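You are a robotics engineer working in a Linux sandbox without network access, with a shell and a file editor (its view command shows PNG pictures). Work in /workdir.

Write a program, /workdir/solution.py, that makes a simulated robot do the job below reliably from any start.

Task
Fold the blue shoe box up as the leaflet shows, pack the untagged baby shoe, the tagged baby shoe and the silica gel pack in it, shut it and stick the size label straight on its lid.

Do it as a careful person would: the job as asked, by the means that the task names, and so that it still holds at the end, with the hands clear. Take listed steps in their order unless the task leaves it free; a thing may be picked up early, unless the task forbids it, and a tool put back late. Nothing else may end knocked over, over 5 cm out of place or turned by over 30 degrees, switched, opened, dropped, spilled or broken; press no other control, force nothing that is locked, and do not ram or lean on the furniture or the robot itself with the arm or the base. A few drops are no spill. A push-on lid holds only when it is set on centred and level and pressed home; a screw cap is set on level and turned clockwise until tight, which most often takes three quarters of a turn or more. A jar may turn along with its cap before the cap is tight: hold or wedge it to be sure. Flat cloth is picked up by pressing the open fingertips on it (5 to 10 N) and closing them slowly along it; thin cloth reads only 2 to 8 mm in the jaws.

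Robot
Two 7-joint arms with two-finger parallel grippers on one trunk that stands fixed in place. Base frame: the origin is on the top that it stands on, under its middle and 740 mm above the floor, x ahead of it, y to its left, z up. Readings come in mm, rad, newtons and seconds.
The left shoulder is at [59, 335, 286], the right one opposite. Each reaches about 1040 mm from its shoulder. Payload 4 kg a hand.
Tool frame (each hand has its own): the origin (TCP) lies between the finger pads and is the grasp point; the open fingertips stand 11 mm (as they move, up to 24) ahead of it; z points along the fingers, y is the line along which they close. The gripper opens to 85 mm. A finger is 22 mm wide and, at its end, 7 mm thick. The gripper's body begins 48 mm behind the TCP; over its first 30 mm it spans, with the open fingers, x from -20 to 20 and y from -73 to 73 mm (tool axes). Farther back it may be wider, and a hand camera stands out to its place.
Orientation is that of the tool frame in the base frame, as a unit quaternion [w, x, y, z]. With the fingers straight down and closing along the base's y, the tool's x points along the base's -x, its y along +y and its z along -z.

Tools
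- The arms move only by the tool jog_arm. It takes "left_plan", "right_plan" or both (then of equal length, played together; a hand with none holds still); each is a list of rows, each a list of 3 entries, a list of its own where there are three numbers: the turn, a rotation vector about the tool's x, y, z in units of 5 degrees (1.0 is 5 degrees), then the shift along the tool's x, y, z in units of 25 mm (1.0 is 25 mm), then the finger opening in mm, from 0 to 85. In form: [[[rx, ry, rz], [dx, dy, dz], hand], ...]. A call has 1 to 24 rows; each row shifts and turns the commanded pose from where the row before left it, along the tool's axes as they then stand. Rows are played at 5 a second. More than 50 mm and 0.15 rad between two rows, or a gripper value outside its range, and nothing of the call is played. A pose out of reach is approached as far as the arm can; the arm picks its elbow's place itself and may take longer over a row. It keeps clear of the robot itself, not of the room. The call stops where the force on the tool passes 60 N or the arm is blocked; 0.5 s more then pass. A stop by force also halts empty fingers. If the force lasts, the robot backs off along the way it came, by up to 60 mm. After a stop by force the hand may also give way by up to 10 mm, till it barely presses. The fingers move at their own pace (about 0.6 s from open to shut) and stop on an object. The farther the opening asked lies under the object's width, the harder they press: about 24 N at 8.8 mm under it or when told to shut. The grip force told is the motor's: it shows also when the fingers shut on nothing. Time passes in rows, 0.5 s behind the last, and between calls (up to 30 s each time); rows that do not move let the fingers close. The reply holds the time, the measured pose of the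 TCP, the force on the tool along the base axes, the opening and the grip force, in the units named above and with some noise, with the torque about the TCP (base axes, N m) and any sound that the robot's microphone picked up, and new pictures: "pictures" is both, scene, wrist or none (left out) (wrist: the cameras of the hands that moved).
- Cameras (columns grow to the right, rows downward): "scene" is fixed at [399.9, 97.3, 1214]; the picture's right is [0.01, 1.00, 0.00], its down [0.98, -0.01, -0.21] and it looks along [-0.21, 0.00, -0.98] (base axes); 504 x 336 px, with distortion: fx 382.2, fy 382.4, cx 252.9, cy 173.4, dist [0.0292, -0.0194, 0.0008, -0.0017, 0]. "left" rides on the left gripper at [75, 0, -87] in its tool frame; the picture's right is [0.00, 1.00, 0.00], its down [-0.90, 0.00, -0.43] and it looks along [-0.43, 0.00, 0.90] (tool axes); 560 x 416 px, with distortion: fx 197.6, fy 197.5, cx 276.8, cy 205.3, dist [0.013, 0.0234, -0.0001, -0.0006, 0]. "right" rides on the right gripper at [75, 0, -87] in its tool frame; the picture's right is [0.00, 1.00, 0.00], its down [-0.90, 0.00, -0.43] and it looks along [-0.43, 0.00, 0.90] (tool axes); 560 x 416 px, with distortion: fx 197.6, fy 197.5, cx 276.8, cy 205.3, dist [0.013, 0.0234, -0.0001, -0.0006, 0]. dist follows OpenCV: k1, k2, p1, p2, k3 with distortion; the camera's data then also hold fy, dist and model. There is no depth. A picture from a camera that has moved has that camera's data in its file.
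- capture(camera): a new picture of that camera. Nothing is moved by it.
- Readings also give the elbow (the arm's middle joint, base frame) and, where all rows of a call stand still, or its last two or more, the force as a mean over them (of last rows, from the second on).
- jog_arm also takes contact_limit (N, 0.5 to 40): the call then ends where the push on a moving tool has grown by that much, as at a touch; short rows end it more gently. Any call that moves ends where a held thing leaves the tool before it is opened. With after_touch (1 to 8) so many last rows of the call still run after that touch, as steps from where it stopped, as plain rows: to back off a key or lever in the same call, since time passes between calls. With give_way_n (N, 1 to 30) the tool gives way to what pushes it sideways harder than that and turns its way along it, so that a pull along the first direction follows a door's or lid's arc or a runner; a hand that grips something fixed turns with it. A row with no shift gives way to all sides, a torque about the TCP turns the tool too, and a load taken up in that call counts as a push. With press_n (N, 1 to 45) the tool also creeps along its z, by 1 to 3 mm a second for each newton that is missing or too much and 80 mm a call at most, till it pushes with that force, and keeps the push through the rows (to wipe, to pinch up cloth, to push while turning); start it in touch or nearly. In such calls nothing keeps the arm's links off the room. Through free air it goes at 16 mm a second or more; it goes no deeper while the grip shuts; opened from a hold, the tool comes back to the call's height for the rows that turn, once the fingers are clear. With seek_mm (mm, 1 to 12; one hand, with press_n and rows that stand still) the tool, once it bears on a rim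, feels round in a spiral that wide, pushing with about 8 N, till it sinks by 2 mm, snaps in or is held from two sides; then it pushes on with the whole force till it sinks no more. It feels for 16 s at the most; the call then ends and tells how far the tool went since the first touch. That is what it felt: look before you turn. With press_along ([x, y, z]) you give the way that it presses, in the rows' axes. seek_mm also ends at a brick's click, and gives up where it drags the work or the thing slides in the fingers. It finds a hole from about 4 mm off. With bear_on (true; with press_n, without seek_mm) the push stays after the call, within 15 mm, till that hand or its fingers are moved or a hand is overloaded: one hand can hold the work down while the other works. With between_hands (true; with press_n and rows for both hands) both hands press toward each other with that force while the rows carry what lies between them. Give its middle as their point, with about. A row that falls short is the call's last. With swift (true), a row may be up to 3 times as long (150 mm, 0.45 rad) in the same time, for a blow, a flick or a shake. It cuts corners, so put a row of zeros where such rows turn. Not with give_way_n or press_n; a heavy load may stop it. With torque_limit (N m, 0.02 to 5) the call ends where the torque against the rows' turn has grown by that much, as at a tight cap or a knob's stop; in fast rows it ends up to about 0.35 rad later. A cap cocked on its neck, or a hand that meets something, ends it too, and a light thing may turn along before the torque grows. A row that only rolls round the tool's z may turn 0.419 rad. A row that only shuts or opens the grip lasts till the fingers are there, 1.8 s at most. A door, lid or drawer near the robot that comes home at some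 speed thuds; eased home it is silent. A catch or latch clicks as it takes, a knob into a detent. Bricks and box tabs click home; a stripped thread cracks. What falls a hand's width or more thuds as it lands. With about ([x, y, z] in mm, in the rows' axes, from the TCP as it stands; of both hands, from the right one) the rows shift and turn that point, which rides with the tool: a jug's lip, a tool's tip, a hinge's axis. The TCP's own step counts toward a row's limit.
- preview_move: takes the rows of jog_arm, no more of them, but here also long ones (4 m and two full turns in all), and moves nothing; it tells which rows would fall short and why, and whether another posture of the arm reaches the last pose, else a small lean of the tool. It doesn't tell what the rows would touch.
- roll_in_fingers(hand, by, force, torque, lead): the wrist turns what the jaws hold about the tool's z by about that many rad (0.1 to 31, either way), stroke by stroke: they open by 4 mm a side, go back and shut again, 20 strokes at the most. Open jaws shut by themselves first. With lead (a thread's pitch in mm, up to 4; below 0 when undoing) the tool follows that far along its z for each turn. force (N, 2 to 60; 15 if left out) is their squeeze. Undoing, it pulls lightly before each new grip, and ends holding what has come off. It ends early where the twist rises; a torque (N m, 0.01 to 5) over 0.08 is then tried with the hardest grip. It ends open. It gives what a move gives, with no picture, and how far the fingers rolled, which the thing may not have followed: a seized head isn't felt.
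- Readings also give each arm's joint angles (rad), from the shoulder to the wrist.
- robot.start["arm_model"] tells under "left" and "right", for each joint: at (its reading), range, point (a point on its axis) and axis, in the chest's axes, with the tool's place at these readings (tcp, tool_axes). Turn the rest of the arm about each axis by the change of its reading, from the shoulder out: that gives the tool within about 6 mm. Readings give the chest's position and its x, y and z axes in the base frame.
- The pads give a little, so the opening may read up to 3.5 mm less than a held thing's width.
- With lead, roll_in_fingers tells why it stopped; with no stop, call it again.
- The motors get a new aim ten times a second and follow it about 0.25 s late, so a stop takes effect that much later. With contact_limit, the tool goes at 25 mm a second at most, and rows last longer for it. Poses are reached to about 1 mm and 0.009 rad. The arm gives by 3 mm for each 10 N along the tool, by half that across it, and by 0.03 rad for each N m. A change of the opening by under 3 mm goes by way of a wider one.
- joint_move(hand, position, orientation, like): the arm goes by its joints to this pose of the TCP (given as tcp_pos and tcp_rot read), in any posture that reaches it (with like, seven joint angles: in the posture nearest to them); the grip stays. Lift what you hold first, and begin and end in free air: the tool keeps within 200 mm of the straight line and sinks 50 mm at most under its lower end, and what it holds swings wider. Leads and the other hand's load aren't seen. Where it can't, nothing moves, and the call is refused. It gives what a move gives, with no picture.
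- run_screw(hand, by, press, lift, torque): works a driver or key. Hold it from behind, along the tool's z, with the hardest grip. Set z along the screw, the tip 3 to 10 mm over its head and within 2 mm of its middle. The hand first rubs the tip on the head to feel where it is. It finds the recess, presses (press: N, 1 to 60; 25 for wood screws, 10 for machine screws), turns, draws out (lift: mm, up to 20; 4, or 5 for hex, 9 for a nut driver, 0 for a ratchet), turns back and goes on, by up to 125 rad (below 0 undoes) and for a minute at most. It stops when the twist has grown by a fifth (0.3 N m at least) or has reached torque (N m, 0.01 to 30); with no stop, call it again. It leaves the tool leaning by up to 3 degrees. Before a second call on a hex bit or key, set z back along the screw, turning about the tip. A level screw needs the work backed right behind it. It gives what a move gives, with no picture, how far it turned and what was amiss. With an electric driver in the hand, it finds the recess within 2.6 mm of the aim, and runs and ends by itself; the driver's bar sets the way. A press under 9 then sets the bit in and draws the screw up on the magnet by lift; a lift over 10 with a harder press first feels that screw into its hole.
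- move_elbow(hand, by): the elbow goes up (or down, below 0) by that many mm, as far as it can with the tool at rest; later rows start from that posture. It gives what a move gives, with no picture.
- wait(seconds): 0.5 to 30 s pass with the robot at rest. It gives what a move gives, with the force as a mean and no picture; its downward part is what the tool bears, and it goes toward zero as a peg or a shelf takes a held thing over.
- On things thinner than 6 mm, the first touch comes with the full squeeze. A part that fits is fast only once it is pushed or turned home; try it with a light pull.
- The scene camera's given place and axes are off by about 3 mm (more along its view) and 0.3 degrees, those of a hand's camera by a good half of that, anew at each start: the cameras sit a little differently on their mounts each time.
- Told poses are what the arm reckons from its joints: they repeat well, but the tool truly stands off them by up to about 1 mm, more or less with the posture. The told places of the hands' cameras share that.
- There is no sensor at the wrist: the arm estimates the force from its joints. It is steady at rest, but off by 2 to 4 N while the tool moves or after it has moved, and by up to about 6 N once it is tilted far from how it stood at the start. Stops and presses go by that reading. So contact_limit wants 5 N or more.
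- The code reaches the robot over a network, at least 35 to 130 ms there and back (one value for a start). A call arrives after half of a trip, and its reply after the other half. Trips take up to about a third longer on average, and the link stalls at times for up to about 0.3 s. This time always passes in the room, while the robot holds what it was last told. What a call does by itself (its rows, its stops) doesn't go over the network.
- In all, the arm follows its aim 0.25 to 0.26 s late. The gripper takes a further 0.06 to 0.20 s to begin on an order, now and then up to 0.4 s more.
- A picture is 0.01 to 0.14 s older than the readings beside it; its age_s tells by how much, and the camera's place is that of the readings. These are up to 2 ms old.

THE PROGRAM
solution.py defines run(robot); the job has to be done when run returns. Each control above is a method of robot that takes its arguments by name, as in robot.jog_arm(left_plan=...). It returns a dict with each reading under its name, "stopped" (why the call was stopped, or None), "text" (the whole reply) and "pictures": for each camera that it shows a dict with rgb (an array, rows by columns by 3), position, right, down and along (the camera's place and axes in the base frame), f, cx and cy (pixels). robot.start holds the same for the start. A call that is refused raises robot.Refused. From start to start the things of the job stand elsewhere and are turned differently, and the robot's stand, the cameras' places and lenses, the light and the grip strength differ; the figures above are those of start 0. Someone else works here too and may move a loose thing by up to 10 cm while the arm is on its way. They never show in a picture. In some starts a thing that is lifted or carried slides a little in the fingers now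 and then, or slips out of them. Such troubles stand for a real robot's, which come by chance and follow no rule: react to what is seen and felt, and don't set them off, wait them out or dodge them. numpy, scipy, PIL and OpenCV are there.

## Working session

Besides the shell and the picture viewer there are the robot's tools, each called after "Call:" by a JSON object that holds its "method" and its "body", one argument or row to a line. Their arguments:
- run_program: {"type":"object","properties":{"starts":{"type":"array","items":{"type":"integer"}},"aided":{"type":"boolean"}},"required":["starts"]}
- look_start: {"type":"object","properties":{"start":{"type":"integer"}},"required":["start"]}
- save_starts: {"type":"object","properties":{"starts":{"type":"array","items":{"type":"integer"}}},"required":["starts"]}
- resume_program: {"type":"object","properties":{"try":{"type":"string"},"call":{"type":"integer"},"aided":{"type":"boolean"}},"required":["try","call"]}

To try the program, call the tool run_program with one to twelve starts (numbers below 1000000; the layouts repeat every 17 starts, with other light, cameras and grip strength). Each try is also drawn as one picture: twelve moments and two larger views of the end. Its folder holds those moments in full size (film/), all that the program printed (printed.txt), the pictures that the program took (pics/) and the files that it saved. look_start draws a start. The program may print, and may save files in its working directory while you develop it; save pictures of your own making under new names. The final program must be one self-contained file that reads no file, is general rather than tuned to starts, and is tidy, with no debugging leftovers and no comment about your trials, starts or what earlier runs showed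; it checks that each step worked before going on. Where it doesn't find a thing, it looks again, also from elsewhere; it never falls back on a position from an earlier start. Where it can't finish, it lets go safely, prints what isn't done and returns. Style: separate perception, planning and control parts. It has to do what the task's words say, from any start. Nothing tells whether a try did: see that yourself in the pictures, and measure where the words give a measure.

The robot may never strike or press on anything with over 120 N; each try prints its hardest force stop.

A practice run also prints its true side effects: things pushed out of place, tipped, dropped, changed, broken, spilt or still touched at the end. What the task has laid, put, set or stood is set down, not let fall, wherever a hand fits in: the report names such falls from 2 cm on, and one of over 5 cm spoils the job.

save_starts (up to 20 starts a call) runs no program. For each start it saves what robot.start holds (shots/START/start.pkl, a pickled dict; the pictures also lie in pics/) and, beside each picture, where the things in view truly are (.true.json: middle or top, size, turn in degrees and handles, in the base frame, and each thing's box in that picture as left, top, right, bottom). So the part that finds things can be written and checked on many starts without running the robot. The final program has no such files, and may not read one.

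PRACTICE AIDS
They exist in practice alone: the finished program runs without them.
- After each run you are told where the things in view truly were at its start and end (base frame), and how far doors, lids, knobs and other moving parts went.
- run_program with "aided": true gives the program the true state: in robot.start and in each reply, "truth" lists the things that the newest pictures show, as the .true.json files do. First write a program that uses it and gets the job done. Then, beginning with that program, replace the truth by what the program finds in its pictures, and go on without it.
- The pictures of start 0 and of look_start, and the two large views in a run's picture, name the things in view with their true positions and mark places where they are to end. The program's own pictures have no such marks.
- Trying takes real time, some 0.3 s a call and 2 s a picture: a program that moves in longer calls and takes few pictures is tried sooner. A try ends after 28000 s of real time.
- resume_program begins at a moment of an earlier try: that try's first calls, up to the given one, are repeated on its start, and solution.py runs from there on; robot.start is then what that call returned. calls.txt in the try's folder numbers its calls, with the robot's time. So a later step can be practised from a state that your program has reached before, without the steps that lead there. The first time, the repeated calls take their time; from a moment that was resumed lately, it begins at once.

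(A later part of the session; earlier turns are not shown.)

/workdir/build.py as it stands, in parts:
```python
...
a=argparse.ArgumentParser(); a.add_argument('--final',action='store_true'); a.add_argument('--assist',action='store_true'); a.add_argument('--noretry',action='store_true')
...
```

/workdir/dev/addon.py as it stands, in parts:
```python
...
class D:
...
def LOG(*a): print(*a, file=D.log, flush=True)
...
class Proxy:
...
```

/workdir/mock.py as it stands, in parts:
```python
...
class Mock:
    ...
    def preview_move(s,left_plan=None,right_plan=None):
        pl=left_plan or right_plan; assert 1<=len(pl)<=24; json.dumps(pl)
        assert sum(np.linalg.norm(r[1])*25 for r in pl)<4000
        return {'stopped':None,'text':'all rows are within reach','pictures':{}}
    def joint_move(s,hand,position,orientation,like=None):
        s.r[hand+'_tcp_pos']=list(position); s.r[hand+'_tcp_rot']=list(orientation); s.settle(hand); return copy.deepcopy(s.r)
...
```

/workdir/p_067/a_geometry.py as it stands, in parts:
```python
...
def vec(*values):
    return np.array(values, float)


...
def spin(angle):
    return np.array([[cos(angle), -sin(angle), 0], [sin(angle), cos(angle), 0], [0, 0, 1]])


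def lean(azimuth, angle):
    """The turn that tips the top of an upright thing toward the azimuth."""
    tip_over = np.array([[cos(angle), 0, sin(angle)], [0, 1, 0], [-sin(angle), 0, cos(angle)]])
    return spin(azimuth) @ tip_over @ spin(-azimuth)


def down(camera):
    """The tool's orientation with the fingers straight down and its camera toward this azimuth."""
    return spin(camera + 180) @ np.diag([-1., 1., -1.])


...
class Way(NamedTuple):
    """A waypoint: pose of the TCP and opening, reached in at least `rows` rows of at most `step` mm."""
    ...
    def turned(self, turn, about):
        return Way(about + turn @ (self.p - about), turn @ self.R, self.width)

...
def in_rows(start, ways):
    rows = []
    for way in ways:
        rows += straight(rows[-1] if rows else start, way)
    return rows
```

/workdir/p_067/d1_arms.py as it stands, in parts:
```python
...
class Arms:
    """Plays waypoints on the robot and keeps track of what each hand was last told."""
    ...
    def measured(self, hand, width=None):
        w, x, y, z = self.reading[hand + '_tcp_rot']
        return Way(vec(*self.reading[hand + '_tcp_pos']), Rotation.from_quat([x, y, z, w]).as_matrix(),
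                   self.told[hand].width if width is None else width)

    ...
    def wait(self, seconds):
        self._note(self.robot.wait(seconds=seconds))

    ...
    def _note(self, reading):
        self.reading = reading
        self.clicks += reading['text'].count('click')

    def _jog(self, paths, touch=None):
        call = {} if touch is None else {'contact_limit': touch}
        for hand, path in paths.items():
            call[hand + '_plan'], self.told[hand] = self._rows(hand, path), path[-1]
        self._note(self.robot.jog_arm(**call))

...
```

```bash
cd /workdir; cat p/d2_cell.py
```

```text
SURE = 0.85                                 # the score from which a close view is believed
CREASE_PLAY = {name: 5 if 'ear' in name[0] else 3 for name in PANELS if name != 'floor'}


class Cell:
    """The robot at its table: what it knows of the things there, how it finds them and how it gets about."""

    def __init__(self, robot):
        self.arms = Arms(robot)
        self.eyes = Eyes(self.arms)
        self.box, self.folds = None, {}
        self.things = {}                    # the frames of those that are still on the table
        self.packed = {}                    # the frames, in the box's frame, of those that lie in it
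        self.loads = {}                     # spheres (tool frame) round what a hand carries
        self.table = None

    def room(self, but=None):
        return room_amid({**self.things, but: None}, self.table)

    def around(self, but=None):
        """Everything that stands on the table."""
        return self.room(but) + STAND + (box_solids(self.box, self.folds) if self.box else Solids())

    def arm(self, hand, way=None):
        """The solids of an arm as it stands, or as it will at a waypoint."""
        return arm_solids(hand, way) if way else arm_solids(hand, self.arms.told[hand], self.arms.elbow(hand))

    def routes_to(self, hand, goal, other_arm):
        return routes(hand, self.arms.told[hand], self.arms.roll(hand), goal, self.around() + TABLE_TOP, other_arm,
                      self.loads.get(hand))

    def open_route(self, hand, goal, onward=()):
        """The first of the better routes that the robot can follow, with the waypoints after it, or None."""
        choices = self.routes_to(hand, goal, self.arm(other(hand)))
        least, path = next(choices)
        for cost, path in itertools.chain([(least, path)], itertools.islice(choices, 5)):
            if cost < least + 50 and self.arms.can_follow(hand, path + list(onward)):
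                return path
        return None

    def travel(self, goals):
        """Take the hands through free air to these waypoints.

        An arm that is wound up is first set right. If one falls short, the other one goes first; failing that,
        both begin afresh.
        """
        for hand in goals:
            if self.arms.wound_up(hand) and hand not in self.loads:
                self.begin_afresh(hand)
        try:
            return self._travel(goals)
        except OutOfReach as trouble:
            order = sorted(goals, key=lambda hand: hand == trouble.hand)
        try:
            for hand in order:
                self._travel({hand: goals[hand]})
        except OutOfReach:
            for hand in order[::-1]:
                self.begin_afresh(hand)
            self._travel(goals)

    def begin_afresh(self, hand):
        parked = lookout(hand, PARKED)._replace(width=self.arms.told[hand].width)
        with suppress(OutOfReach):
            self._travel({hand: parked})
        self.arms.unwind(hand, parked)

    def _travel(self, goals):
        """The hands go together where they cannot meet, else in the better order."""
        def cost(order):
            one, two = order
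            return (next(self.routes_to(one, goals[one], self.arm(two)))[0]
                    + 2 * short(75, gap_between({one: [goals[one]], two: [self.arms.told[two]]}))
                    + next(self.routes_to(two, goals[two], self.arm(one, goals[one])))[0])

        order = list(goals)
        if len(goals) == 2:
            paths = {hand: next(self.routes_to(hand, goal, Solids()))[1] for hand, goal in goals.items()}
            ends = [gap_between({hand: [ways[hand]] for hand in HANDS}) - 2 for ways in (self.arms.told, goals)]
            if gap_between(paths) > min(60, *ends):
                self.arms.play(paths, carrying=bool(self.loads))
                return
            order = min(itertools.permutations(goals), key=cost)
        for hand in order:
            path = next(self.routes_to(hand, goals[hand], self.arm(other(hand))))[1]
            if not self.arms.can_follow(hand, path):
                path = self.open_route(hand, goals[hand]) or path
            self.arms.play({hand: path}, carrying=hand in self.loads)

    def travel_alone(self, hand, goal):
        """Take one hand there, and the other one out of its way."""
        self.travel({hand: goal, other(hand): lookout(other(hand), PARKED)})

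    def view_from(self, place):
        self.travel({hand: lookout(hand, place) for hand in HANDS})
        return self.eyes.views((*HANDS, 'scene'))

    def close_view(self, point, distance=130):
        hand, way = viewpoint(point, distance, self.around(), self.arms.told, {hand: self.arms.roll(hand) for hand in HANDS})
        self.travel_alone(hand, way)
        return self.eyes.view(hand)

    def view_box(self):
        """Bring both hands to where they see the box from its two ends."""
        goals = {}
        for side in (1, -1):
            hand = hand_on(self.box, side)
            goals.update([viewpoint(self.box.place((160 * side, -30, 0)), 230, self.around(), {hand: self.arms.told[hand]},
                                    {hand: self.arms.roll(hand)})])
        self.travel(goals)

    def shapes(self, but=None):
        """Convex pieces that cover the things found so far."""
        frames = {**self.things, **{name: self.box.frame(slot) for name, slot in self.packed.items()}}
        pieces = [piece for name, frame in frames.items() if name != but for piece in thing_shape(name, frame)]
        for hand, (middles, radii) in self.loads.items():
            way = self.arms.measured(hand)
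            pieces += [capsule(middle, middle, radius + 8) for middle, radius in zip(middles @ way.R.T + way.p, radii)]
        return pieces

    def survey(self, first_pictures):
        """Find the blank, the things and the table, and calibrate the hands' cameras on the blank."""
        views = [self.eyes.view(camera, picture) for camera, picture in first_pictures.items()]
        for count, place in enumerate(LOOKOUTS):
            views += self.view_from(place)
            self.eyes.balance(views)
            blank = find_blank(views) if count else None
            if blank:
                break
        else:
            raise Trouble('the flat box was not found')
        self.box = blank.frame
        blank = box_model({}).placed(self.box)[0][1]
        self.table = TableMap(views, blank)
        self.view_box()
        views += self.eyes.views(HANDS)
        self.eyes.balance(views)
        self.box = fit(views, box_model({}), self.box, calibrate=(*HANDS, 'scene')).frame
        for name in (UNTAGGED, TAGGED, GEL, LABEL):
            self.search(name, views)
        self.table = TableMap(views, blank + self.shapes())

    def candidates(self, name, views, hints=()):
        """Frames where the thing may be, with their scores, the likeliest first."""
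        views = [view.without(self.shapes(but=name)) for view in views]
        found = find_thing(name, views, hints)
        for view in reversed(views[-8:]) if len(views) > 1 else ():
            if all(score < 0.6 for _, score in found):
                found = sorted(found + find_thing(name, [view]), key=lambda entry: -entry[1])
        return [(each.frame, score) for each, score in found
                if score > (0.2 if self.table.inside(each.frame.origin) > -40 else SURE)]

    def recognise(self, name, view, hint):
        """Note the thing's frame if the view surely shows it near the hint."""
        for frame, score in self.candidates(name, [view], [hint]):
            if score > SURE and norm(frame.origin - hint.origin) < 130:
                turned = name == GEL and abs(wrap(frame.yaw - hint.yaw)) > 90
                self.things[name] = frame.frame(Frame(0, 0, 180 * turned))
                return True
        return False

    def expect_unmoved(self, name, hand):
        """A last look, from just before the thing."""
        found = fit([self.eyes.view(hand)], thing_model(name), self.things[name], slack=8)
        if found.quality < 0.45 or norm(found.frame.origin - self.things[name].origin) > 10:
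            raise Trouble(f'the {name} is no longer where it was')

    def expect_packed(self, name, grasp):
        frame = self.box.frame(grasp.slot)
        if not (lies_in_box(name, frame, self.eyes.view(grasp.hand))
                or lies_in_box(name, frame, self.close_view(frame.origin + (0, 0, 25), 200))):
            raise Trouble(f'the {name} is not seen in the box')

    def search(self, name, views=()):
        """Look closely where the thing was last seen or where the views suggest it, then from elsewhere."""
        views, hints = list(views), [self.things[name]] if name in self.things else []
        for place in (*LOOKOUTS, None):
            hints += [frame for frame, _ in (self.candidates(name, views)[:2] if views else ())]
            for _ in range(3):
                if hints:
                    hint = hints.pop(0)
                    close = self.close_view(hint.origin + (0, 0, LABEL_HEIGHT if name == LABEL else 25))
                    if self.recognise(name, close, hint):
                        return
                    hints[:0] = [frame for frame, score in self.candidates(name, [close])[:1]
                                 if score > 0.5 and norm(frame.origin - hint.origin) > 25]
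            if place is not None:
                views, hints = views[-6:] + self.view_from(place), []
        raise Trouble(f'the {name} was not found')

    def look_at_box(self, doubts=None, cameras=HANDS, slack=8):
        """Measure the box's frame, thought to be off by `slack` at most, and its creases.

        `doubts` lists the angles that some creases may have. Returns the angles of all creases.
        """
        doubts = doubts or {}
        views = [view.without(self.shapes()) for view in self.eyes.views(cameras)]
        for _ in range(2):
            for crease, angles in doubts.items():
                self.folds[crease] = likeliest_fold(views, self.box, self.folds, crease, angles)
            model = box_model(self.folds, CREASE_PLAY)
            found = locate(views, model, [self.box], slack) if slack > 8 else fit(views, model, self.box, slack=slack)
            if found.quality < 0.55:
                missing = {*HANDS, 'scene'} - {view.camera for view in views}
                views += [view.without(self.shapes()) for view in self.eyes.views(missing)]
                seeds = [self.box.frame(Frame(*shift)) for shift in itertools.product((-70, 0, 70), (-70, 0, 70), (-15, 0, 15))]
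                found = max(fit(views, model, self.box, slack=slack), locate(views, model, seeds, 24),
                            key=lambda each: each.quality * each.support)
            if found.quality < 0.4:
                raise Trouble('the box was lost from sight')
            moved, self.box = self.box.distance(found.frame), found.frame
            if moved < 15 or not doubts:
                break
        self.folds.update({crease: found.details[crease] for crease in doubts})
        return found.details

    def look_at_front_ear(self, hand, side, doubts=None):
        self.look_at_box(doubts)
        angle = self.folds['front ear', side] = front_ear_fold(self.eyes.latest[hand], self.box, side)
        return angle

    def look_at_label(self, hand, frame, hold):
        """How the label has shifted in the fingers, which hold it over this frame."""
        way = self.arms.measured(hand)
        model = held_label_model(frame.local(way.p + way.R[:, 2] * fingertip(0)), 90 - hold.tilt, LABEL_GRIP)
        views = self.eyes.views((other(hand), 'scene'))
        starts = [Model(model.parts, {**model.details, 'yaw': (yaw, 10), 'y': (y, 6)}) for yaw in (0, -14, 14) for y in (0, 7)]
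        found = max((fit(views, start, frame, slack=0.01) for start in starts), key=lambda each: each.quality)
        if found.quality < 0.35:
            raise Slipped('the label is not in the fingers')
        return Frame(*(found.details[name] for name in ('x', 'y', 'yaw')))

    def let_go(self, hands=HANDS):
        """Set down what is carried, open the fingers, at first only a little, and take the hands back along them."""
        for hand in hands:
            if self.loads.pop(hand, None) and self.arms.width(hand) > max(4, self.arms.told[hand].width + 2):
                way = self.arms.measured(hand)
                with suppress(Trouble):
                    self.arms.move(BASE, {hand: [way.shifted((0, 0, 30 - way.p[2]), step=12)]}, touch=10)
            way = self.arms.measured(hand, min(85., self.arms.width(hand) + 18))
            if way.p[2] < 280:
                wide = way.drawn_back(15).opened(min(85., way.width + 35))
                back = wide.drawn_back(50, step=15)
                with suppress(Trouble):
                    self.arms.move(BASE, {hand: [way.opened(way.width), wide, back, back.shifted((0, 0, 60), step=20)]}, touch=20)
```

```bash
cd /workdir; cat dev/x_dry.py | head -40; cat build.py; sed -n 1,140p p/a_geometry.py
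```

```text
# dry run in the air: shut and label steps at a made-up box frame
def run(robot):
    D.log=open('log.txt','w'); robot=Proxy(robot); job=Job(robot); c=D.cell=job.cell
    restore(job,pickle.loads(zlib.decompress(base64.b64decode(STATE)))); D.n=0
    c.arms.told={h:c.arms.measured(h,85.) for h in HANDS}
    Cell.look_at_box=lambda s,d=None,**k:{k:90 for k in CREASE_PLAY}; Crew.expect_card=lambda *a,**k:0; Cell.look_at_label=lambda *a:BASE
    Eyes.view=lambda *a:None; globals()['fit']=lambda v,m,f,**k:Fit(f,{},1,100)
    Crew.work=(lambda old:lambda s,*n,**k:old(s,*n,**k))(Crew.work)
    try:
        c.travel({h:lookout(h,PARKED) for h in HANDS})
        job.shut()
        hold=come_to(c,LABEL,lambda f:choose_label_hold(f,c.box,c.around(LABEL))[0]) if 0 else choose_label_hold(c.things[LABEL],c.box,c.around(LABEL))[0]
        c.travel_alone(hold.hand,c.things[LABEL].way(hold.above()))
        c.arms.move(c.things[LABEL],{hold.hand:[hold.lower_finger(-20,185)]}); c.loads[hold.hand]=hold.load()
        stick_label(c,hold); LOG('== END')
    except Exception: LOG(traceback.format_exc())
import sys,os,base64,pickle,zlib,argparse
a=argparse.ArgumentParser(); a.add_argument('--final',action='store_true'); a.add_argument('--assist',action='store_true'); a.add_argument('--noretry',action='store_true')
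a.add_argument('--run'); a.add_argument('--first',type=int,default=0); a.add_argument('--last',type=int,default=10); a.add_argument('--extra'); a.add_argument('--out',default='solution.py'); a=a.parse_args()
src=''.join(open('/workdir/p/'+f).read().strip('\n')+'\n\n\n' for f in sorted(os.listdir('/workdir/p')) if f.endswith('.py')).rstrip('\n')+'\n'
if not a.final:
    st=None
    if a.run:
        z=open(f'/workdir/runs/{a.run}/state{a.first}.z','rb').read(); st=base64.b64encode(z).decode(); print('resume',a.run,'call',pickle.loads(zlib.decompress(z))['n'])
    src+=f'\nASSIST={a.assist}; RETRY={not a.noretry}; FIRST={a.first}; LAST={a.last}; STATE={st!r}\n'+open('/workdir/dev/addon.py').read()+(open(a.extra).read() if a.extra else '')
compile(src,'s','exec'); open('/workdir/'+a.out,'w').write(src); print(len(src.split('\n')),'lines')
"""Fold the shoe box, pack two baby shoes and a silica gel pack in it, shut it and label it.

Parts: geometry and models, perception, planning, control, and the job itself.
Lengths are in mm, angles in degrees, forces in N.

The box's frame has its origin in the middle of the floor panel; u runs along the box, v toward the
lid. A side of the box is +1 or -1, the sign of u.
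"""
import copy
import itertools
import math
import re
from contextlib import suppress
from typing import NamedTuple

import cv2
import numpy as np
from scipy import ndimage
from scipy.spatial import ConvexHull
from scipy.spatial.transform import Rotation

# ======================================================================================
# Geometry and models
# ======================================================================================

HANDS = ('left', 'right')
SHOULDER = {'left': np.array([59., 335., 286.]), 'right': np.array([59., -335., 286.])}
UPPER_ARM, FOREARM, WRIST_TO_TCP = 420.8, 314.4, 309.5
STAND_RODS = [(np.array(one, float), np.array(two, float), radius) for one, two, radius in (
    ((60, 330, 0), (60, 330, 300), 48), ((60, -330, 0), (60, -330, 300), 48),
    ((0, 0, 0), (0, 0, 40), 50), ((0, 0, 100), (-125, 0, 600), 25))]
FRONT, BACK = -90, 90                      # azimuths in the box's frame


class Trouble(Exception):
    """A step did not work."""


class OutOfReach(Trouble):
    """An arm fell well short of a pose."""

    def __init__(self, hand):
        super().__init__(f'a pose was out of reach of the {hand} hand')
        self.hand = hand


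class Blocked(Trouble):
    """A move was stopped by force."""


class Slipped(Trouble):
    """A carried thing has left the fingers."""


def vec(*values):
    return np.array(values, float)


def sin(angle):
    return math.sin(math.radians(angle))


def cos(angle):
    return math.cos(math.radians(angle))


def wrap(angle):
    return (angle + 180) % 360 - 180


def norm(vectors):
    return np.linalg.norm(vectors, axis=-1)


def by_cost(entry):
    return entry[0]


def other(hand):
    return 'left' if hand == 'right' else 'right'


def outward(side):
    """The azimuth that points away from the box on this side."""
    return 90 - 90 * side


def spin(angle):
    return np.array([[cos(angle), -sin(angle), 0], [sin(angle), cos(angle), 0], [0, 0, 1]])


def lean(azimuth, angle):
    """The turn that tips the top of an upright thing toward the azimuth."""
    tip_over = np.array([[cos(angle), 0, sin(angle)], [0, 1, 0], [-sin(angle), 0, cos(angle)]])
    return spin(azimuth) @ tip_over @ spin(-azimuth)


def down(camera):
    """The tool's orientation with the fingers straight down and its camera toward this azimuth."""
    return spin(camera + 180) @ np.diag([-1., 1., -1.])


def fingertip(width):
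    """How far the fingertips stand ahead of the TCP at this opening."""
    return 11.2 + 0.963 * (math.sqrt(56.7 ** 2 - (width / 2 - 5.5) ** 2) - 43)


class Way(NamedTuple):
    """A waypoint: pose of the TCP and opening, reached in at least `rows` rows of at most `step` mm."""
    p: np.ndarray
    R: np.ndarray
    width: float
    step: float = 45
    rows: int = 1

    def opened(self, width, rows=3):
        return Way(self.p, self.R, width, self.step, rows)

    def drawn_back(self, distance, step=45):
        return Way(self.p - self.R[:, 2] * distance, self.R, self.width, step)

    def shifted(self, shift, step=45):
        return Way(self.p + np.asarray(shift, float), self.R, self.width, step)

    def turned(self, turn, about):
        return Way(about + turn @ (self.p - about), turn @ self.R, self.width)

    def apart(self, way):
        """The distance between two poses; a turn counts by how far it moves a point 100 mm from its axis."""
        return norm(self.p - way.p) + 100 * Rotation.from_matrix(self.R.T @ way.R).magnitude()

    def paced(self, step):
        return self._replace(step=step)


def stacked(ways):
    return np.array([way.p for way in ways]), np.array([way.R for way in ways])


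def tcp_at(point, R, width, **pace):
```

```bash
cd /workdir; sed -n 140,200p p/a_geometry.py; cat dev/addon.py | cut -c1-240
```

```text
def tcp_at(point, R, width, **pace):
    return Way(vec(*point), R, width, **pace)


def tips_at(point, R, width, finger=0, **pace):
    """Put the point between the fingertips, or on the pad of one finger (+1, -1: the tool's y)."""
    return Way(vec(*point) - R @ vec(0, finger * width / 2, fingertip(width)), R, width, **pace)


class Frame(NamedTuple):
    """Where a thing stands on the table."""
    x: float
    y: float
    yaw: float

    @property
    def origin(self):
        return vec(self.x, self.y, 0)

    def place(self, points):
        return np.asarray(points, float) @ spin(self.yaw).T + self.origin

    def local(self, points):
        return (np.asarray(points, float) - self.origin) @ spin(self.yaw)

    def way(self, way):
        return way._replace(p=self.place(way.p), R=spin(self.yaw) @ way.R)

    def frame(self, inner):
        return Frame(*self.place(inner.origin)[:2], wrap(self.yaw + inner.yaw))

    def inverse(self):
        return Frame(*self.local(np.zeros(3))[:2], -self.yaw)

    def toward(self, goal, share):
        return Frame(self.x + (goal.x - self.x) * share, self.y + (goal.y - self.y) * share,
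                     self.yaw + wrap(goal.yaw - self.yaw) * share)

    def distance(self, goal):
        """About how far the ends of the box move between the two."""
        return math.hypot(goal.x - self.x, goal.y - self.y) + 2.5 * abs(wrap(goal.yaw - self.yaw))


BASE = Frame(0, 0, 0)


def _box_panels():
    """name: (parent, a point on its crease, direction away from the crease, outline when flat)."""
    def band(near, far, half):
        return [(half, near), (half, far), (-half, far), (-half, near)]

    panels = {
        'floor': (None, None, None, band(-66.5, 66.5, 108)),
        'front': ('floor', (0, -66.5), FRONT, band(-66.5, -141.5, 105)),
        'back': ('floor', (0, 66.5), BACK, band(66.5, 142, 105)),
        'lid': ('back', (0, 142), BACK, band(142, 271, 97)),
        'flap': ('lid', (0, 271), BACK, band(271, 340.3, 93)),
    }
    ear = [(105, 69), (168, 69), (168, 123), (143, 137.5), (105, 139.5)]
    for side in (1, -1):
        for name, parent, crease, outline in (

# ---------------- development only ----------------
import pickle, time, traceback, base64, zlib
np.set_printoptions(precision=1, suppress=True, linewidth=220)
class D:
    log=None; T={}; seen=[]; n=0; pics=0; looks=[]; cell=None; t=0
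def LOG(*a): print(*a, file=D.log, flush=True)
TN={UNTAGGED:'untagged baby shoe',TAGGED:'tagged baby shoe',GEL:'silica gel pack',LABEL:'size label'}
TF=lambda t:Frame(t['centre'][0],t['centre'][1],t['yaw'])
def ERR(F,T,per=360): return vec(*T.local(F.origin)[:2],(F.yaw-T.yaw+per/2)%per-per/2)
def AB(k): return k if isinstance(k,str) else ('r' if k[1]>0 else 'l')+''.join(w[0] for w in k[0].split())
def true_angles():
    a={}
    for k in D.seen:
        t=D.T[k]
        if 'now' in t and k.startswith('blue shoe box '):
            w=k[14:].split(); s={'left':-1,'right':1}.get(w[0]); r=' '.join(w[1:] if s else w)
            name={'outer wall':'outer','inner wall':'inner','wall top':'top','front wall':'front','back wall':'back'}.get(r,r)
            name='wing' if 'wing' in name or 'dust' in name or (s and 'flap' in name) else 'flap' if 'flap' in name else name
            a[(name,s) if s else name]=t['now']
    return a
class Proxy:
    def __init__(s,r): s.r=r; s.start=r.start; s.Refused=r.Refused; s.note(r.start)
    def note(s,r):
        if r.get('truth'):
            D.seen=list({*(D.seen if s.__dict__.get('last')=='capture' else []),*(t['name'] for t in r['truth'])})
            for t in r['truth']: D.T[t['name']]=t
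    def __getattr__(s,name):
        def call(**k):
            D.n+=1; r=getattr(s.r,name)(**k); s.note(r); s.last=name; D.t=r.get('time_s',D.t)
            if name=='capture': D.pics+=1
            if name=='preview_move':
                if 'short' in r['text']: LOG('   ?',D.n,r['text'][:170].replace('\n',' '))
                return r
            extra=[l for l in r['text'].split('\n') if not l.startswith(('left_','right_','chest','time_s','left joints','right joints','stops so far'))]
            if extra and name!='capture': LOG('   !',D.n,extra)
            return r
        return call
def wrapm(cls,name):
    def deco(f):
        old=getattr(cls,name); setattr(cls,name,lambda self,*a,**k:f(old,self,*a,**k))
    return deco
@wrapm(Arms,'play')
def _(old,s,paths,*a,**k):
    who=[f for f in traceback.extract_stack() if f.name not in ('_','<lambda>','play','move','work','hold','_move','_travel','travel','approach','travel_alone','both','come_to_dab')][-1]
    trav=any(f.name in('travel','come_to_dab','carry_over_slot') for f in traceback.extract_stack())
    for h,path in paths.items():
        m=reach_margin(h,*stacked(path)); r=np.abs(arm_posture(h,*stacked(path))[2])
        if m.min()<-3 or r.max()>172: LOG('  TIGHT',who.name,'travel'*trav,h,'reach %.0f at %d/%d'%(m.min(),m.argmin(),len(m)),path[m.argmin()].p.round(),vec(*arm_posture(h,path[m.argmin()].p,path[m.argmin()].R)).round(),'roll %.0f at %d'%(
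    try: return old(s,paths,*a,**k)
    finally:
        B=spin(D.cell.box.yaw if D.cell.box else 0)
        LOG(' %d t%.0f %s%s %d'%(D.n,D.t,who.name,'>' if trav else '',max(map(len,paths.values()))),*['%s %s'%(h[0],s.told[h].p.round()) +' r%.0f j%.1f/%.1f el%.0f'%(s.roll(h),s.reading[h+'_joint angles'][0]-s.heading(h,s.told[h]),s.reading
def model_elbow(h,w): a,b=wrist_and_forearm(h,w.p,w.R); return SHOULDER[h]+a-b*FOREARM
@wrapm(Arms,'unwind')
def _(old,s,h,g):
    j=np.round(s.reading[h+'_joint angles'],1); old(s,h,g); LOG('  UNWIND',h,who(),j,np.round(s.reading[h+'_joint angles'],1))
_lies=lies_in_box
def lies_in_box(name,frame,view):
    ok=_lies(name,frame,view); T=D.T.get(TN[name]); LOG('  PACKED#%d'%(len(D.looks)-1),name,ok,T and ERR(TF(T),frame,180 if name==GEL else 360)); return ok
@wrapm(Eyes,'view')
def _(old,s,camera,picture=None):
    v=old(s,camera,picture); c=D.cell
    D.looks.append(dict(camera=camera,index=D.pics if picture is None else 0,call=D.n,cover=[np.float32(p) for p in robot_shape(s.arms,camera)],cast=s.casts.get(camera,0),mounts=dict(s.mounts),
        box=c.box and tuple(c.box),folds=dict(c.folds),things={k:tuple(f) for k,f in c.things.items()},packed={k:tuple(f) for k,f in c.packed.items()},truth=copy.deepcopy(D.T),angles=true_angles(),way=tuple(s.arms.measured(camera,s.arms.wid
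    return v
_fit=fit
def fit(*a,**k):
    D.fit=_fit(*a,**k); return D.fit
@wrapm(Cell,'look_at_box')
def _(old,s,doubts={},cameras=HANDS,**kw):
    doubts=doubts or {}; before=s.box; t=time.process_time(); first=len(D.looks); prior=dict(s.folds)
    try: d=old(s,doubts,cameras,**kw)
    except Trouble:
        if not ASSIST: raise
        d={**{k:0 for k in CREASE_PLAY},**s.folds}; LOG('  LOST')
    D.looks[first].update(doubts=doubts,count=len(D.looks)-first,prior=prior)
    T=D.T.get('blue shoe box'); A=true_angles(); e=ERR(s.box,TF(T)) if T else vec(0,0,0)
    LOG('  LOOK#%d %s moved%s err%s%s q%.2f n%d %.1fs'%(first,who(),ERR(s.box,before),e,'' if 'blue shoe box' in D.seen else '(old)',D.fit.quality,D.fit.support,time.process_time()-t),
        *['%s%s=%.0f/%s'%(AB(k),'?'*(k in doubts),v,'%.0f'%A[k] if k in A else '-') for k,v in d.items() if k in doubts or abs(v)>8 or abs(A.get(k,0))>8], 'tilt%s'%T['tilt'] if T and T['tilt'] else '')
    if ASSIST and T:
        if 'blue shoe box' in D.seen and (norm(e[:2])>3 or abs(e[2])>2): s.box=TF(T); LOG('  ASSIST frame')
        for k in doubts:
            if k in A and abs(A[k]-d[k])>12: d[k]=s.folds[k]=A[k]; LOG('  ASSIST',AB(k))
    return d
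def who(): return [f for f in traceback.extract_stack() if f.name not in ('_','<lambda>','who')][-1].name
@wrapm(Cell,'recognise')
def _(old,s,name,views,near):
    ok=old(s,name,views,near); T=D.T.get(TN[name])
    LOG('  SEE#%d'%(len(D.looks)-1),name,ok,ok and (vec(*s.things[name]),T and ERR(s.things[name],TF(T),180 if name==GEL else 360)),T and (T['centre'],T['yaw'],T['tilt']))
    return ok
@wrapm(Cell,'look_at_front_ear')
def _(old,s,hand,side,doubts={}):
    a=old(s,hand,side,doubts); LOG('  EAR',a,true_angles().get(('front ear',side))); return a
@wrapm(Cell,'expect_unmoved')
def _(old,s,name,hand):
    T=D.T.get(TN[name])
    try: old(s,name,hand)
    except Trouble:
        T=D.T.get(TN[name])
        if not (T and norm(ERR(s.things[name],TF(T))[:2])<6): raise
        LOG('  FALSE ALARM')
    finally: T=D.T.get(TN[name]); LOG('  NEAR#%d'%(len(D.looks)-1),name,'q%.2f n%d'%(D.fit.quality,D.fit.support),ERR(D.fit.frame,s.things[name]),T and ERR(TF(T),s.things[name],180 if name==GEL else 360))
@wrapm(Cell,'look_at_label')
def _(old,s,hand,frame,hold):
    try: r=old(s,hand,frame,hold)
    except Slipped: LOG('  HELD LABEL lost'); raise
    T=D.T.get('size label'); LOG('  HELD#%d'%(len(D.looks)-2),vec(*r),'q%.2f n%d'%(D.fit.quality,D.fit.support),D.fit.details['slope'],T and (ERR(TF(T),frame),T['centre'],T['tilt'])); return r
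@wrapm(Cell,'let_go')
def _(old,s,*a):
    import sys; LOG('  TROUBLE',repr(sys.exc_info()[1]),[f.name for f in traceback.extract_tb(sys.exc_info()[2])][1:])
    s.eyes.views((*HANDS,'scene')); LOG('  state#%d'%(len(D.looks)-3),{AB(k):round(v) for k,v in true_angles().items() if abs(v)>4})
    if not RETRY: raise KeyboardInterrupt
    return old(s,*a)
def logged(name):
    old=globals()[name]
    def f(*a,**k):
        t=time.process_time(); r=old(*a,**k); LOG('  PLAN',name,FMT[name](r),'%.0fs'%(time.process_time()-t)); return r
    globals()[name]=f
FMT={'choose_place':lambda r:(r[0].side,r[1] and vec(*r[1][-1])),'choose_packing':str,'choose_clearing':lambda r:(r[0],{k:o for k,o in r[1].items() if o.action or not o.frame}),'choose_spot':lambda g:(g.cost,g.hand,g.slot),'choose_label_hol
for _n in FMT: logged(_n)
def state(job):
    c=job.cell
    return dict(n=D.n,told={h:tuple(w) for h,w in c.arms.told.items()},casts=c.eyes.casts,mounts=c.eyes.mounts,box=c.box and tuple(c.box),folds=c.folds,things={k:tuple(f) for k,f in c.things.items()},packed={k:tuple(f) for k,f in c.packed.i
        table=c.table and (c.table.edges,[np.int16(np.minimum(g,250)) for g in c.table.gaps]),job={k:v for k,v in job.__dict__.items() if k not in('robot','cell')},T=D.T)
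def restore(job,d):
    c=job.cell; D.n=d['n']; D.T=d['T']; c.arms.told={h:Way(*w) for h,w in d['told'].items()}; c.eyes.casts.update(d['casts']); c.eyes.mounts.update(d['mounts'])
    c.box=d['box'] and Frame(*d['box']); c.folds=d['folds']; c.things={k:Frame(*f) for k,f in d['things'].items()}; job.__dict__.update(d['job']); c.packed={k:Frame(*f) for k,f in d['packed'].items()}
    if d['table']: c.table=TableMap.__new__(TableMap); c.table.edges=d['table'][0]; c.table.gaps=[g*1. for g in d['table'][1]]
def run(robot):
    D.log=open('log.txt','w'); robot=Proxy(robot); job=Job(robot); D.cell=job.cell; steps=job.steps()
    if STATE: restore(job,pickle.loads(zlib.decompress(base64.b64decode(STATE))))
    try:
        for i,(name,step) in list(enumerate(steps))[FIRST:LAST+1]:
            open('state%d.z'%i,'wb').write(zlib.compress(pickle.dumps(state(job)))); LOG('== %d %s call %d t%.0f'%(i,name,D.n,D.t))
            try: step()
            except (Trouble,robot.Refused) as e:
                print('stopped in',i,name,repr(e)); job.cell.let_go(); return
            T=D.T.get('blue shoe box')
            if T and i==0: LOG('  blank',ERR(job.cell.box,TF(T)),vec(*job.cell.eyes.casts.values())*100)
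            if T and i>5: LOG('  INBOX',*['%s %s z%s tilt%s'%(n[:5],ERR(TF(D.T[t]),TF(T)),D.T[t]['foot_top_z'],D.T[t]['tilt']) for n,t in TN.items() if t in D.T and norm(ERR(TF(D.T[t]),TF(T))[:2])<150])
        open('state%d.z'%(LAST+1),'wb').write(zlib.compress(pickle.dumps(state(job)))); LOG('== END call %d t%.0f'%(D.n,D.t)); print('end')
    except KeyboardInterrupt: print('stopped',i,name)
    except Exception: LOG(traceback.format_exc()); print('crash',i,traceback.format_exc()[-300:])
    finally: open('looks.z','wb').write(zlib.compress(pickle.dumps(D.looks)))
```

```bash
cd /workdir; cat > dev/x_sync.py <<'E'
def run(robot):
    D.log=open('log.txt','w'); robot=Proxy(robot); a=Arms(robot); h='left'
    def err(tag):
        m,t=a.measured(h),a.told[h]
        LOG(tag,(m.p-t.p).round(1),np.round(Rotation.from_matrix(m.R@t.R.T).as_rotvec(degrees=True),2).tolist(),'t%.1f'%a.reading['time_s'],np.round(a.reading[h+'_joint angles'],2).tolist())
    def go(w,**k): a._jog({h:in_rows(a.told[h],[w])[:24]},**k)
    P=[Way(vec(*p),lean(0,t)@down(c),0) for p,c,t in (((300,200,200),0,0),((560,560,160),40,10),((150,650,200),80,0),((480,250,140),-40,-15),((440,546,338),0,0))]
    def tour(tag):
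        for w in P:
            go(w); err(tag)
    tour('plain'); 
    go(Way(vec(560,560,60),down(0),0))
    go(Way(vec(560,560,-10),down(0),0,12),touch=12); LOG(a.reading['text']); a.told[h]=a.measured(h)
    go(Way(vec(560,560,160),down(0),0)); err('after touch'); tour('touch')
    # an offset made on purpose
    a.told[h]=a.told[h].turned(spin(1.0)@lean(0,0.7),a.told[h].p+(30,0,0)); tour('off')
    for rep in range(2):
        g=a.told[h]; x,y,z,w=Rotation.from_matrix(g.R).as_quat()
        try:
            a._note(robot.joint_move(hand=h,position=g.p.tolist(),orientation=[w,x,y,z],like=list(a.reading[h+'_joint angles']))); LOG(a.reading['text'][:200])
        except robot.Refused as e: LOG('refused',e)
        err('joint'); a.wait(1); err('joint+1'); tour('synced')
        go(P[3]); a.told[h]=a.told[h].turned(spin(-1.0)@lean(90,0.7),a.told[h].p+(30,0,0))
    LOG(robot.preview_move(left_plan=[[[0,0,0],[1,0,0],0]])['text'])
E
python build.py --extra dev/x_sync.py
```

```text
2870 lines
```

Call:
{"method": "run_program", "body": {
  "starts": [0]
}}

```text
start 0: the program ran to its end; ended at 94 s after 35 calls; force stops 0; side effects: none; picture: runs/068_start0/film.png
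truly, at the start (base frame, mm): blue shoe box middle [227.0, 219.0, 2.0], turned 84.0 degrees; untagged baby shoe middle [237.0, -278.0, 31.0], turned -35.0 degrees; blue shoe box inside top [223.0, 219.0, 3.0], turned 84.0 degrees; tagged baby shoe middle [230.0, -121.0, 31.0], turned 86.0 degrees; silica gel pack middle [94.0, -75.0, 13.0], turned 128.0 degrees; size label middle [261.0, 594.0, 75.0], turned 76.0 degrees; blue shoe box left front ear middle [316.0, 74.0, 2.0], turned to -0.0 degrees (shut 90.0, open 0.0); shoe strap middle [223.0, -121.0, 46.0], turned to -0.0 degrees (shut 0.0, open 110.0); baby shoe tag middle [204.0, -120.0, 52.0], turned to -0.0 degrees (shut -10.0, open 30.0); label feeder middle [225.0, 603.0, 38.0], turned 76.0 degrees; blue shoe box left wall top middle [209.0, 33.0, 2.0], turned to 0.0 degrees (shut 90.0, open 0.0); blue shoe box left outer wall middle [213.0, 74.0, 2.0], turned to -0.0 degrees (shut 90.0, open 0.0); blue shoe box left inner wall middle [205.0, -7.0, 2.0], turned to 0.0 degrees (shut 90.0, open 0.0); blue shoe box front wall middle [330.0, 209.0, 2.0], turned to 0.0 degrees (shut 90.0, open 0.0); blue shoe box right inner wall middle [249.0, 445.0, 2.0], turned to 0.0 degrees (shut 90.0, open 0.0); blue shoe box right front ear middle [343.0, 343.0, 2.0], turned to -0.0 degrees (shut 90.0, open 0.0)
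truly, at the end (base frame, mm): blue shoe box middle [227.0, 219.0, 2.0], turned 84.0 degrees; untagged baby shoe middle [237.0, -278.0, 31.0], turned -35.0 degrees; blue shoe box inside top [223.0, 219.0, 3.0], turned 84.0 degrees; tagged baby shoe middle [230.0, -121.0, 31.0], turned 86.0 degrees; silica gel pack middle [94.0, -75.0, 13.0], turned 128.0 degrees; size label middle [261.0, 594.0, 75.0], turned 76.0 degrees; blue shoe box front wall middle [330.0, 209.0, 2.0], turned to 0.0 degrees (shut 90.0, open 0.0); blue shoe box right front ear middle [343.0, 343.0, 2.0], turned to -0.0 degrees (shut 90.0, open 0.0); blue shoe box left front ear middle [316.0, 74.0, 2.0], turned to -0.0 degrees (shut 90.0, open 0.0); blue shoe box right outer wall middle [241.0, 364.0, 2.0], turned to -0.0 degrees (shut 90.0, open 0.0); blue shoe box right wall top middle [245.0, 405.0, 2.0], turned to 0.0 degrees (shut 90.0, open 0.0); blue shoe box right inner wall middle [249.0, 445.0, 2.0], turned to 0.0 degrees (shut 90.0, open 0.0); blue shoe box left outer wall middle [213.0, 74.0, 2.0], turned to -0.0 degrees (shut 90.0, open 0.0); shoe strap middle [223.0, -121.0, 46.0], turned to -0.0 degrees (shut 0.0, open 110.0); baby shoe tag middle [204.0, -120.0, 52.0], turned to -0.0 degrees (shut -10.0, open 30.0); blue shoe box left wall top middle [209.0, 33.0, 2.0], turned to 0.0 degrees (shut 90.0, open 0.0)
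truly, parts that move: blue shoe box left front ear turns from 90 (shut) to 0 (open) degrees: -0 at the start, -0 to -0 on the way, -0 at the end; shoe strap turns from 0 (shut) to 110 (open) degrees: -0 at the start, -0 to -0 on the way, -0 at the end; baby shoe tag turns from -10 (shut) to 30 (open) degrees: -0 at the start, -0 to -0 on the way, -0 at the end; blue shoe box left wall top turns from 90 (shut) to 0 (open) degrees: 0 at the start, 0 to 0 on the way, 0 at the end; blue shoe box left outer wall turns from 90 (shut) to 0 (open) degrees: -0 at the start, -0 to -0 on the way, -0 at the end; blue shoe box left inner wall turns from 90 (shut) to 0 (open) degrees: 0 at the start, 0 to 0 on the way, 0 at the end; blue shoe box front wall turns from 90 (shut) to 0 (open) degrees: 0 at the start, 0 to 0 on the way, 0 at the end; blue shoe box right inner wall turns from 90 (shut) to 0 (open) degrees: 0 at the start, 0 to 0 on the way, 0 at the end
```

```bash
cd /workdir; cat runs/068_start0/log.txt | cut -c1-250
```

```text
   ! 1 ['left hand out of reach, approached as far as the arm can: row 9 (row 9: the arm would meet the other arm; short by 3.0 mm and 0.017 rad)']
plain [ 86.3 213.6  85.8] [0.27, 0.13, -111.09] t3.2 [0.79, 0.84, 2.01, 1.85, -0.74, 1.69, -3.06]
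   ! 2 ['left hand out of reach, approached as far as the arm can: row 1 (row 1: the arm would meet the other arm; short by 45.0 mm and 0.07 rad)']
plain [-173.9 -145.9  125.8] [-13.37, -3.3, -150.57] t4.0 [0.79, 0.84, 2.01, 1.85, -0.74, 1.69, -3.06]
   ! 3 ['left hand out of reach, approached as far as the arm can: row 1 (row 1: the arm would meet the other arm; short by 40.0 mm and 0.07 rad)']
plain [ 238.3 -235.    85.7] [0.24, -0.02, 169.38] t4.7 [0.78, 0.84, 2.0, 1.84, -0.75, 1.69, -3.07]
plain [-341.9  619.8   85. ] [-0.09, 0.4, 169.28] t8.5 [-0.84, 0.75, 0.88, 1.28, -0.31, 1.3, -0.62]
plain [-317.6   24.5   86.4] [-0.17, -0.34, 169.22] t11.2 [-0.24, -0.28, 0.76, 1.64, 0.2, 1.7, -1.95]
time_s: 16.6
left_tcp_pos: [2.2, 579.6, 75.7]
left_tcp_rot: [0.001, 0.095, 0.995, 0.0]
left_ft_force: [-0.2, -0.3, 1.9]
left_ft_torque: [0.09, 0.03, 0.09]
left_width: 0.0
left_gripper_force: 18.6
left_joint angles: [0.539, -0.546, 2.166, 2.454, 0.932, 0.562, -2.101]
left_elbow: [-116.1, 453.0, 647.9]
right_tcp_pos: [375.0, 30.4, 344.3]
right_tcp_rot: [0.0, 0.0, 1.0, -0.001]
right_ft_force: [0.1, 0.8, -1.8]
right_ft_torque: [-0.24, 0.03, 0.04]
right_width: 85.2
right_gripper_force: 0.2
right_joint angles: [0.867, 0.403, 0.028, 1.229, -0.01, 1.511, 2.3]
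right_elbow: [171.0, -207.8, 672.9]
left joints allow a turn about the tool's z of: [5.934, -1.92]
chest position: [0.1, -0.1, 285.8]
chest axes: [[1.0, 0.0, 0.0], [0.0, 1.0, 0.0], [0.0, 0.0, 1.0]]
after touch [-0.1  0.5 -1.3] [-0.23, 0.57, 0.11] t21.6 [2.1, -1.11, 1.74, 1.35, 1.07, 1.52, -0.26]
touch [ 0.2  1.1 -1.2] [0.11, 0.34, 0.11] t24.3 [2.38, -0.58, 1.43, 2.21, 0.64, 1.12, -1.3]
touch [ 0.2  1.3 -1.8] [0.08, 0.17, -0.08] t27.0 [2.26, -1.07, 1.98, 1.14, 0.92, 1.63, -0.82]
touch [-0.9 -0.1 -0.3] [-0.01, -0.16, 0.18] t29.5 [0.78, -0.69, 1.56, 2.05, 0.74, 1.21, -0.94]
touch [ 0.3  1.3 -0.5] [0.1, 0.17, 0.04] t34.0 [2.46, -0.77, 1.8, 2.11, 1.19, 0.96, -0.6]
touch [ 1.6  0.6 -1. ] [-0.0, 0.11, 0.0] t37.0 [1.8, -0.71, 1.59, 1.42, 0.71, 1.68, -0.12]
off [-3.8  3.9 -2.2] [0.34, -0.34, -0.8] t39.6 [2.28, -0.25, 1.62, 2.23, 0.33, 0.92, -0.85]
off [ 3.2 -0.2 -0.9] [-0.21, -0.27, -1.04] t42.3 [2.35, -0.95, 2.3, 1.13, 0.68, 1.5, -0.66]
off [ 3.7  5.3 -3.9] [0.1, -0.66, -1.03] t44.9 [1.01, -0.31, 2.18, 2.04, 0.3, 0.94, -0.37]
off [-1.9  1.5 -1.2] [-0.15, -0.56, -1.02] t49.4 [2.57, -0.54, 2.13, 2.13, 0.97, 0.66, -0.38]
off [ 2.2  2.  -1.5] [0.11, -0.46, -0.8] t52.3 [1.85, -0.5, 1.94, 1.42, 0.47, 1.52, 0.13]
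time_s: 53.2
left_tcp_pos: [440.6, 546.6, 338.7]
left_tcp_rot: [-0.001, 1.0, 0.001, 0.002]
left_ft_force: [1.0, 0.5, 0.2]
left_ft_torque: [-0.01, 0.16, -0.04]
left_width: 0.0
left_gripper_force: 18.0

joint [0.6 0.6 0.7] [0.11, -0.23, 0.11] t53.2 [1.83, -0.52, 1.9, 1.42, 0.49, 1.54, 0.09]
joint+1 [0.4 0.7 0.7] [0.11, -0.11, 0.11] t54.7 [1.83, -0.52, 1.9, 1.42, 0.49, 1.54, 0.09]
synced [-0.9  0.9 -0.2] [0.23, -0.11, 0.11] t57.2 [1.7, 0.11, 1.33, 2.21, -0.13, 0.91, -0.3]
synced [-0.5  1.1 -1. ] [-0.24, 0.41, 0.06] t60.0 [0.03, 0.98, 1.02, 1.13, -0.66, 1.54, 0.16]
synced [0.5 0.3 0.5] [0.18, 0.15, -0.14] t63.3 [-0.26, 0.45, 1.42, 2.05, -0.51, 1.07, 0.52]
synced [0.  1.1 1.2] [-0.1, -0.01, 0.12] t67.8 [0.88, 0.45, 0.89, 2.11, -0.65, 0.55, 1.12]
synced [0.7 0.  0.5] [0.11, 0.11, -0.11] t70.8 [0.24, 0.47, 1.22, 1.42, -0.44, 1.55, 0.96]
time_s: 74.1
left_tcp_pos: [480.4, 250.4, 140.1]
left_tcp_rot: [-0.036, 0.929, -0.347, 0.126]
left_ft_force: [-1.2, -1.6, 1.9]
left_ft_torque: [0.28, -0.17, 0.07]
left_width: 0.0
left_gripper_force: 1
joint [ 0.4 -0.1  0.1] [-0.23, -0.02, -0.09] t74.1 [0.82, 0.44, 0.81, 2.11, -0.63, 0.54, 1.13]
joint+1 [ 0.4 -0.6  0.4] [-0.1, 0.04, 0.04] t75.6 [0.83, 0.44, 0.82, 2.11, -0.62, 0.54, 1.13]
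synced [ 0.8  0.  -0.4] [0.11, -0.23, 0.11] t77.4 [1.82, 0.27, 1.6, 2.21, -0.32, 0.96, -0.03]
synced [ 0.3 -1.   0.4] [0.12, 0.06, -0.08] t80.9 [0.06, 0.99, 1.08, 1.14, -0.7, 1.55, 0.18]
synced [0.5 0.2 0.4] [0.26, 0.22, -0.14] t84.2 [-0.24, 0.5, 1.48, 2.05, -0.56, 1.1, 0.59]
synced [0.1 0.4 0.7] [-0.11, -0.02, 0.23] t88.7 [0.95, 0.49, 1.0, 2.11, -0.74, 0.6, 1.22]
synced [-0.1  1.4  0.2] [0.11, 0.11, -0.23] t90.8 [0.26, 0.5, 1.29, 1.42, -0.48, 1.57, 1.0]
every row is in reach
```

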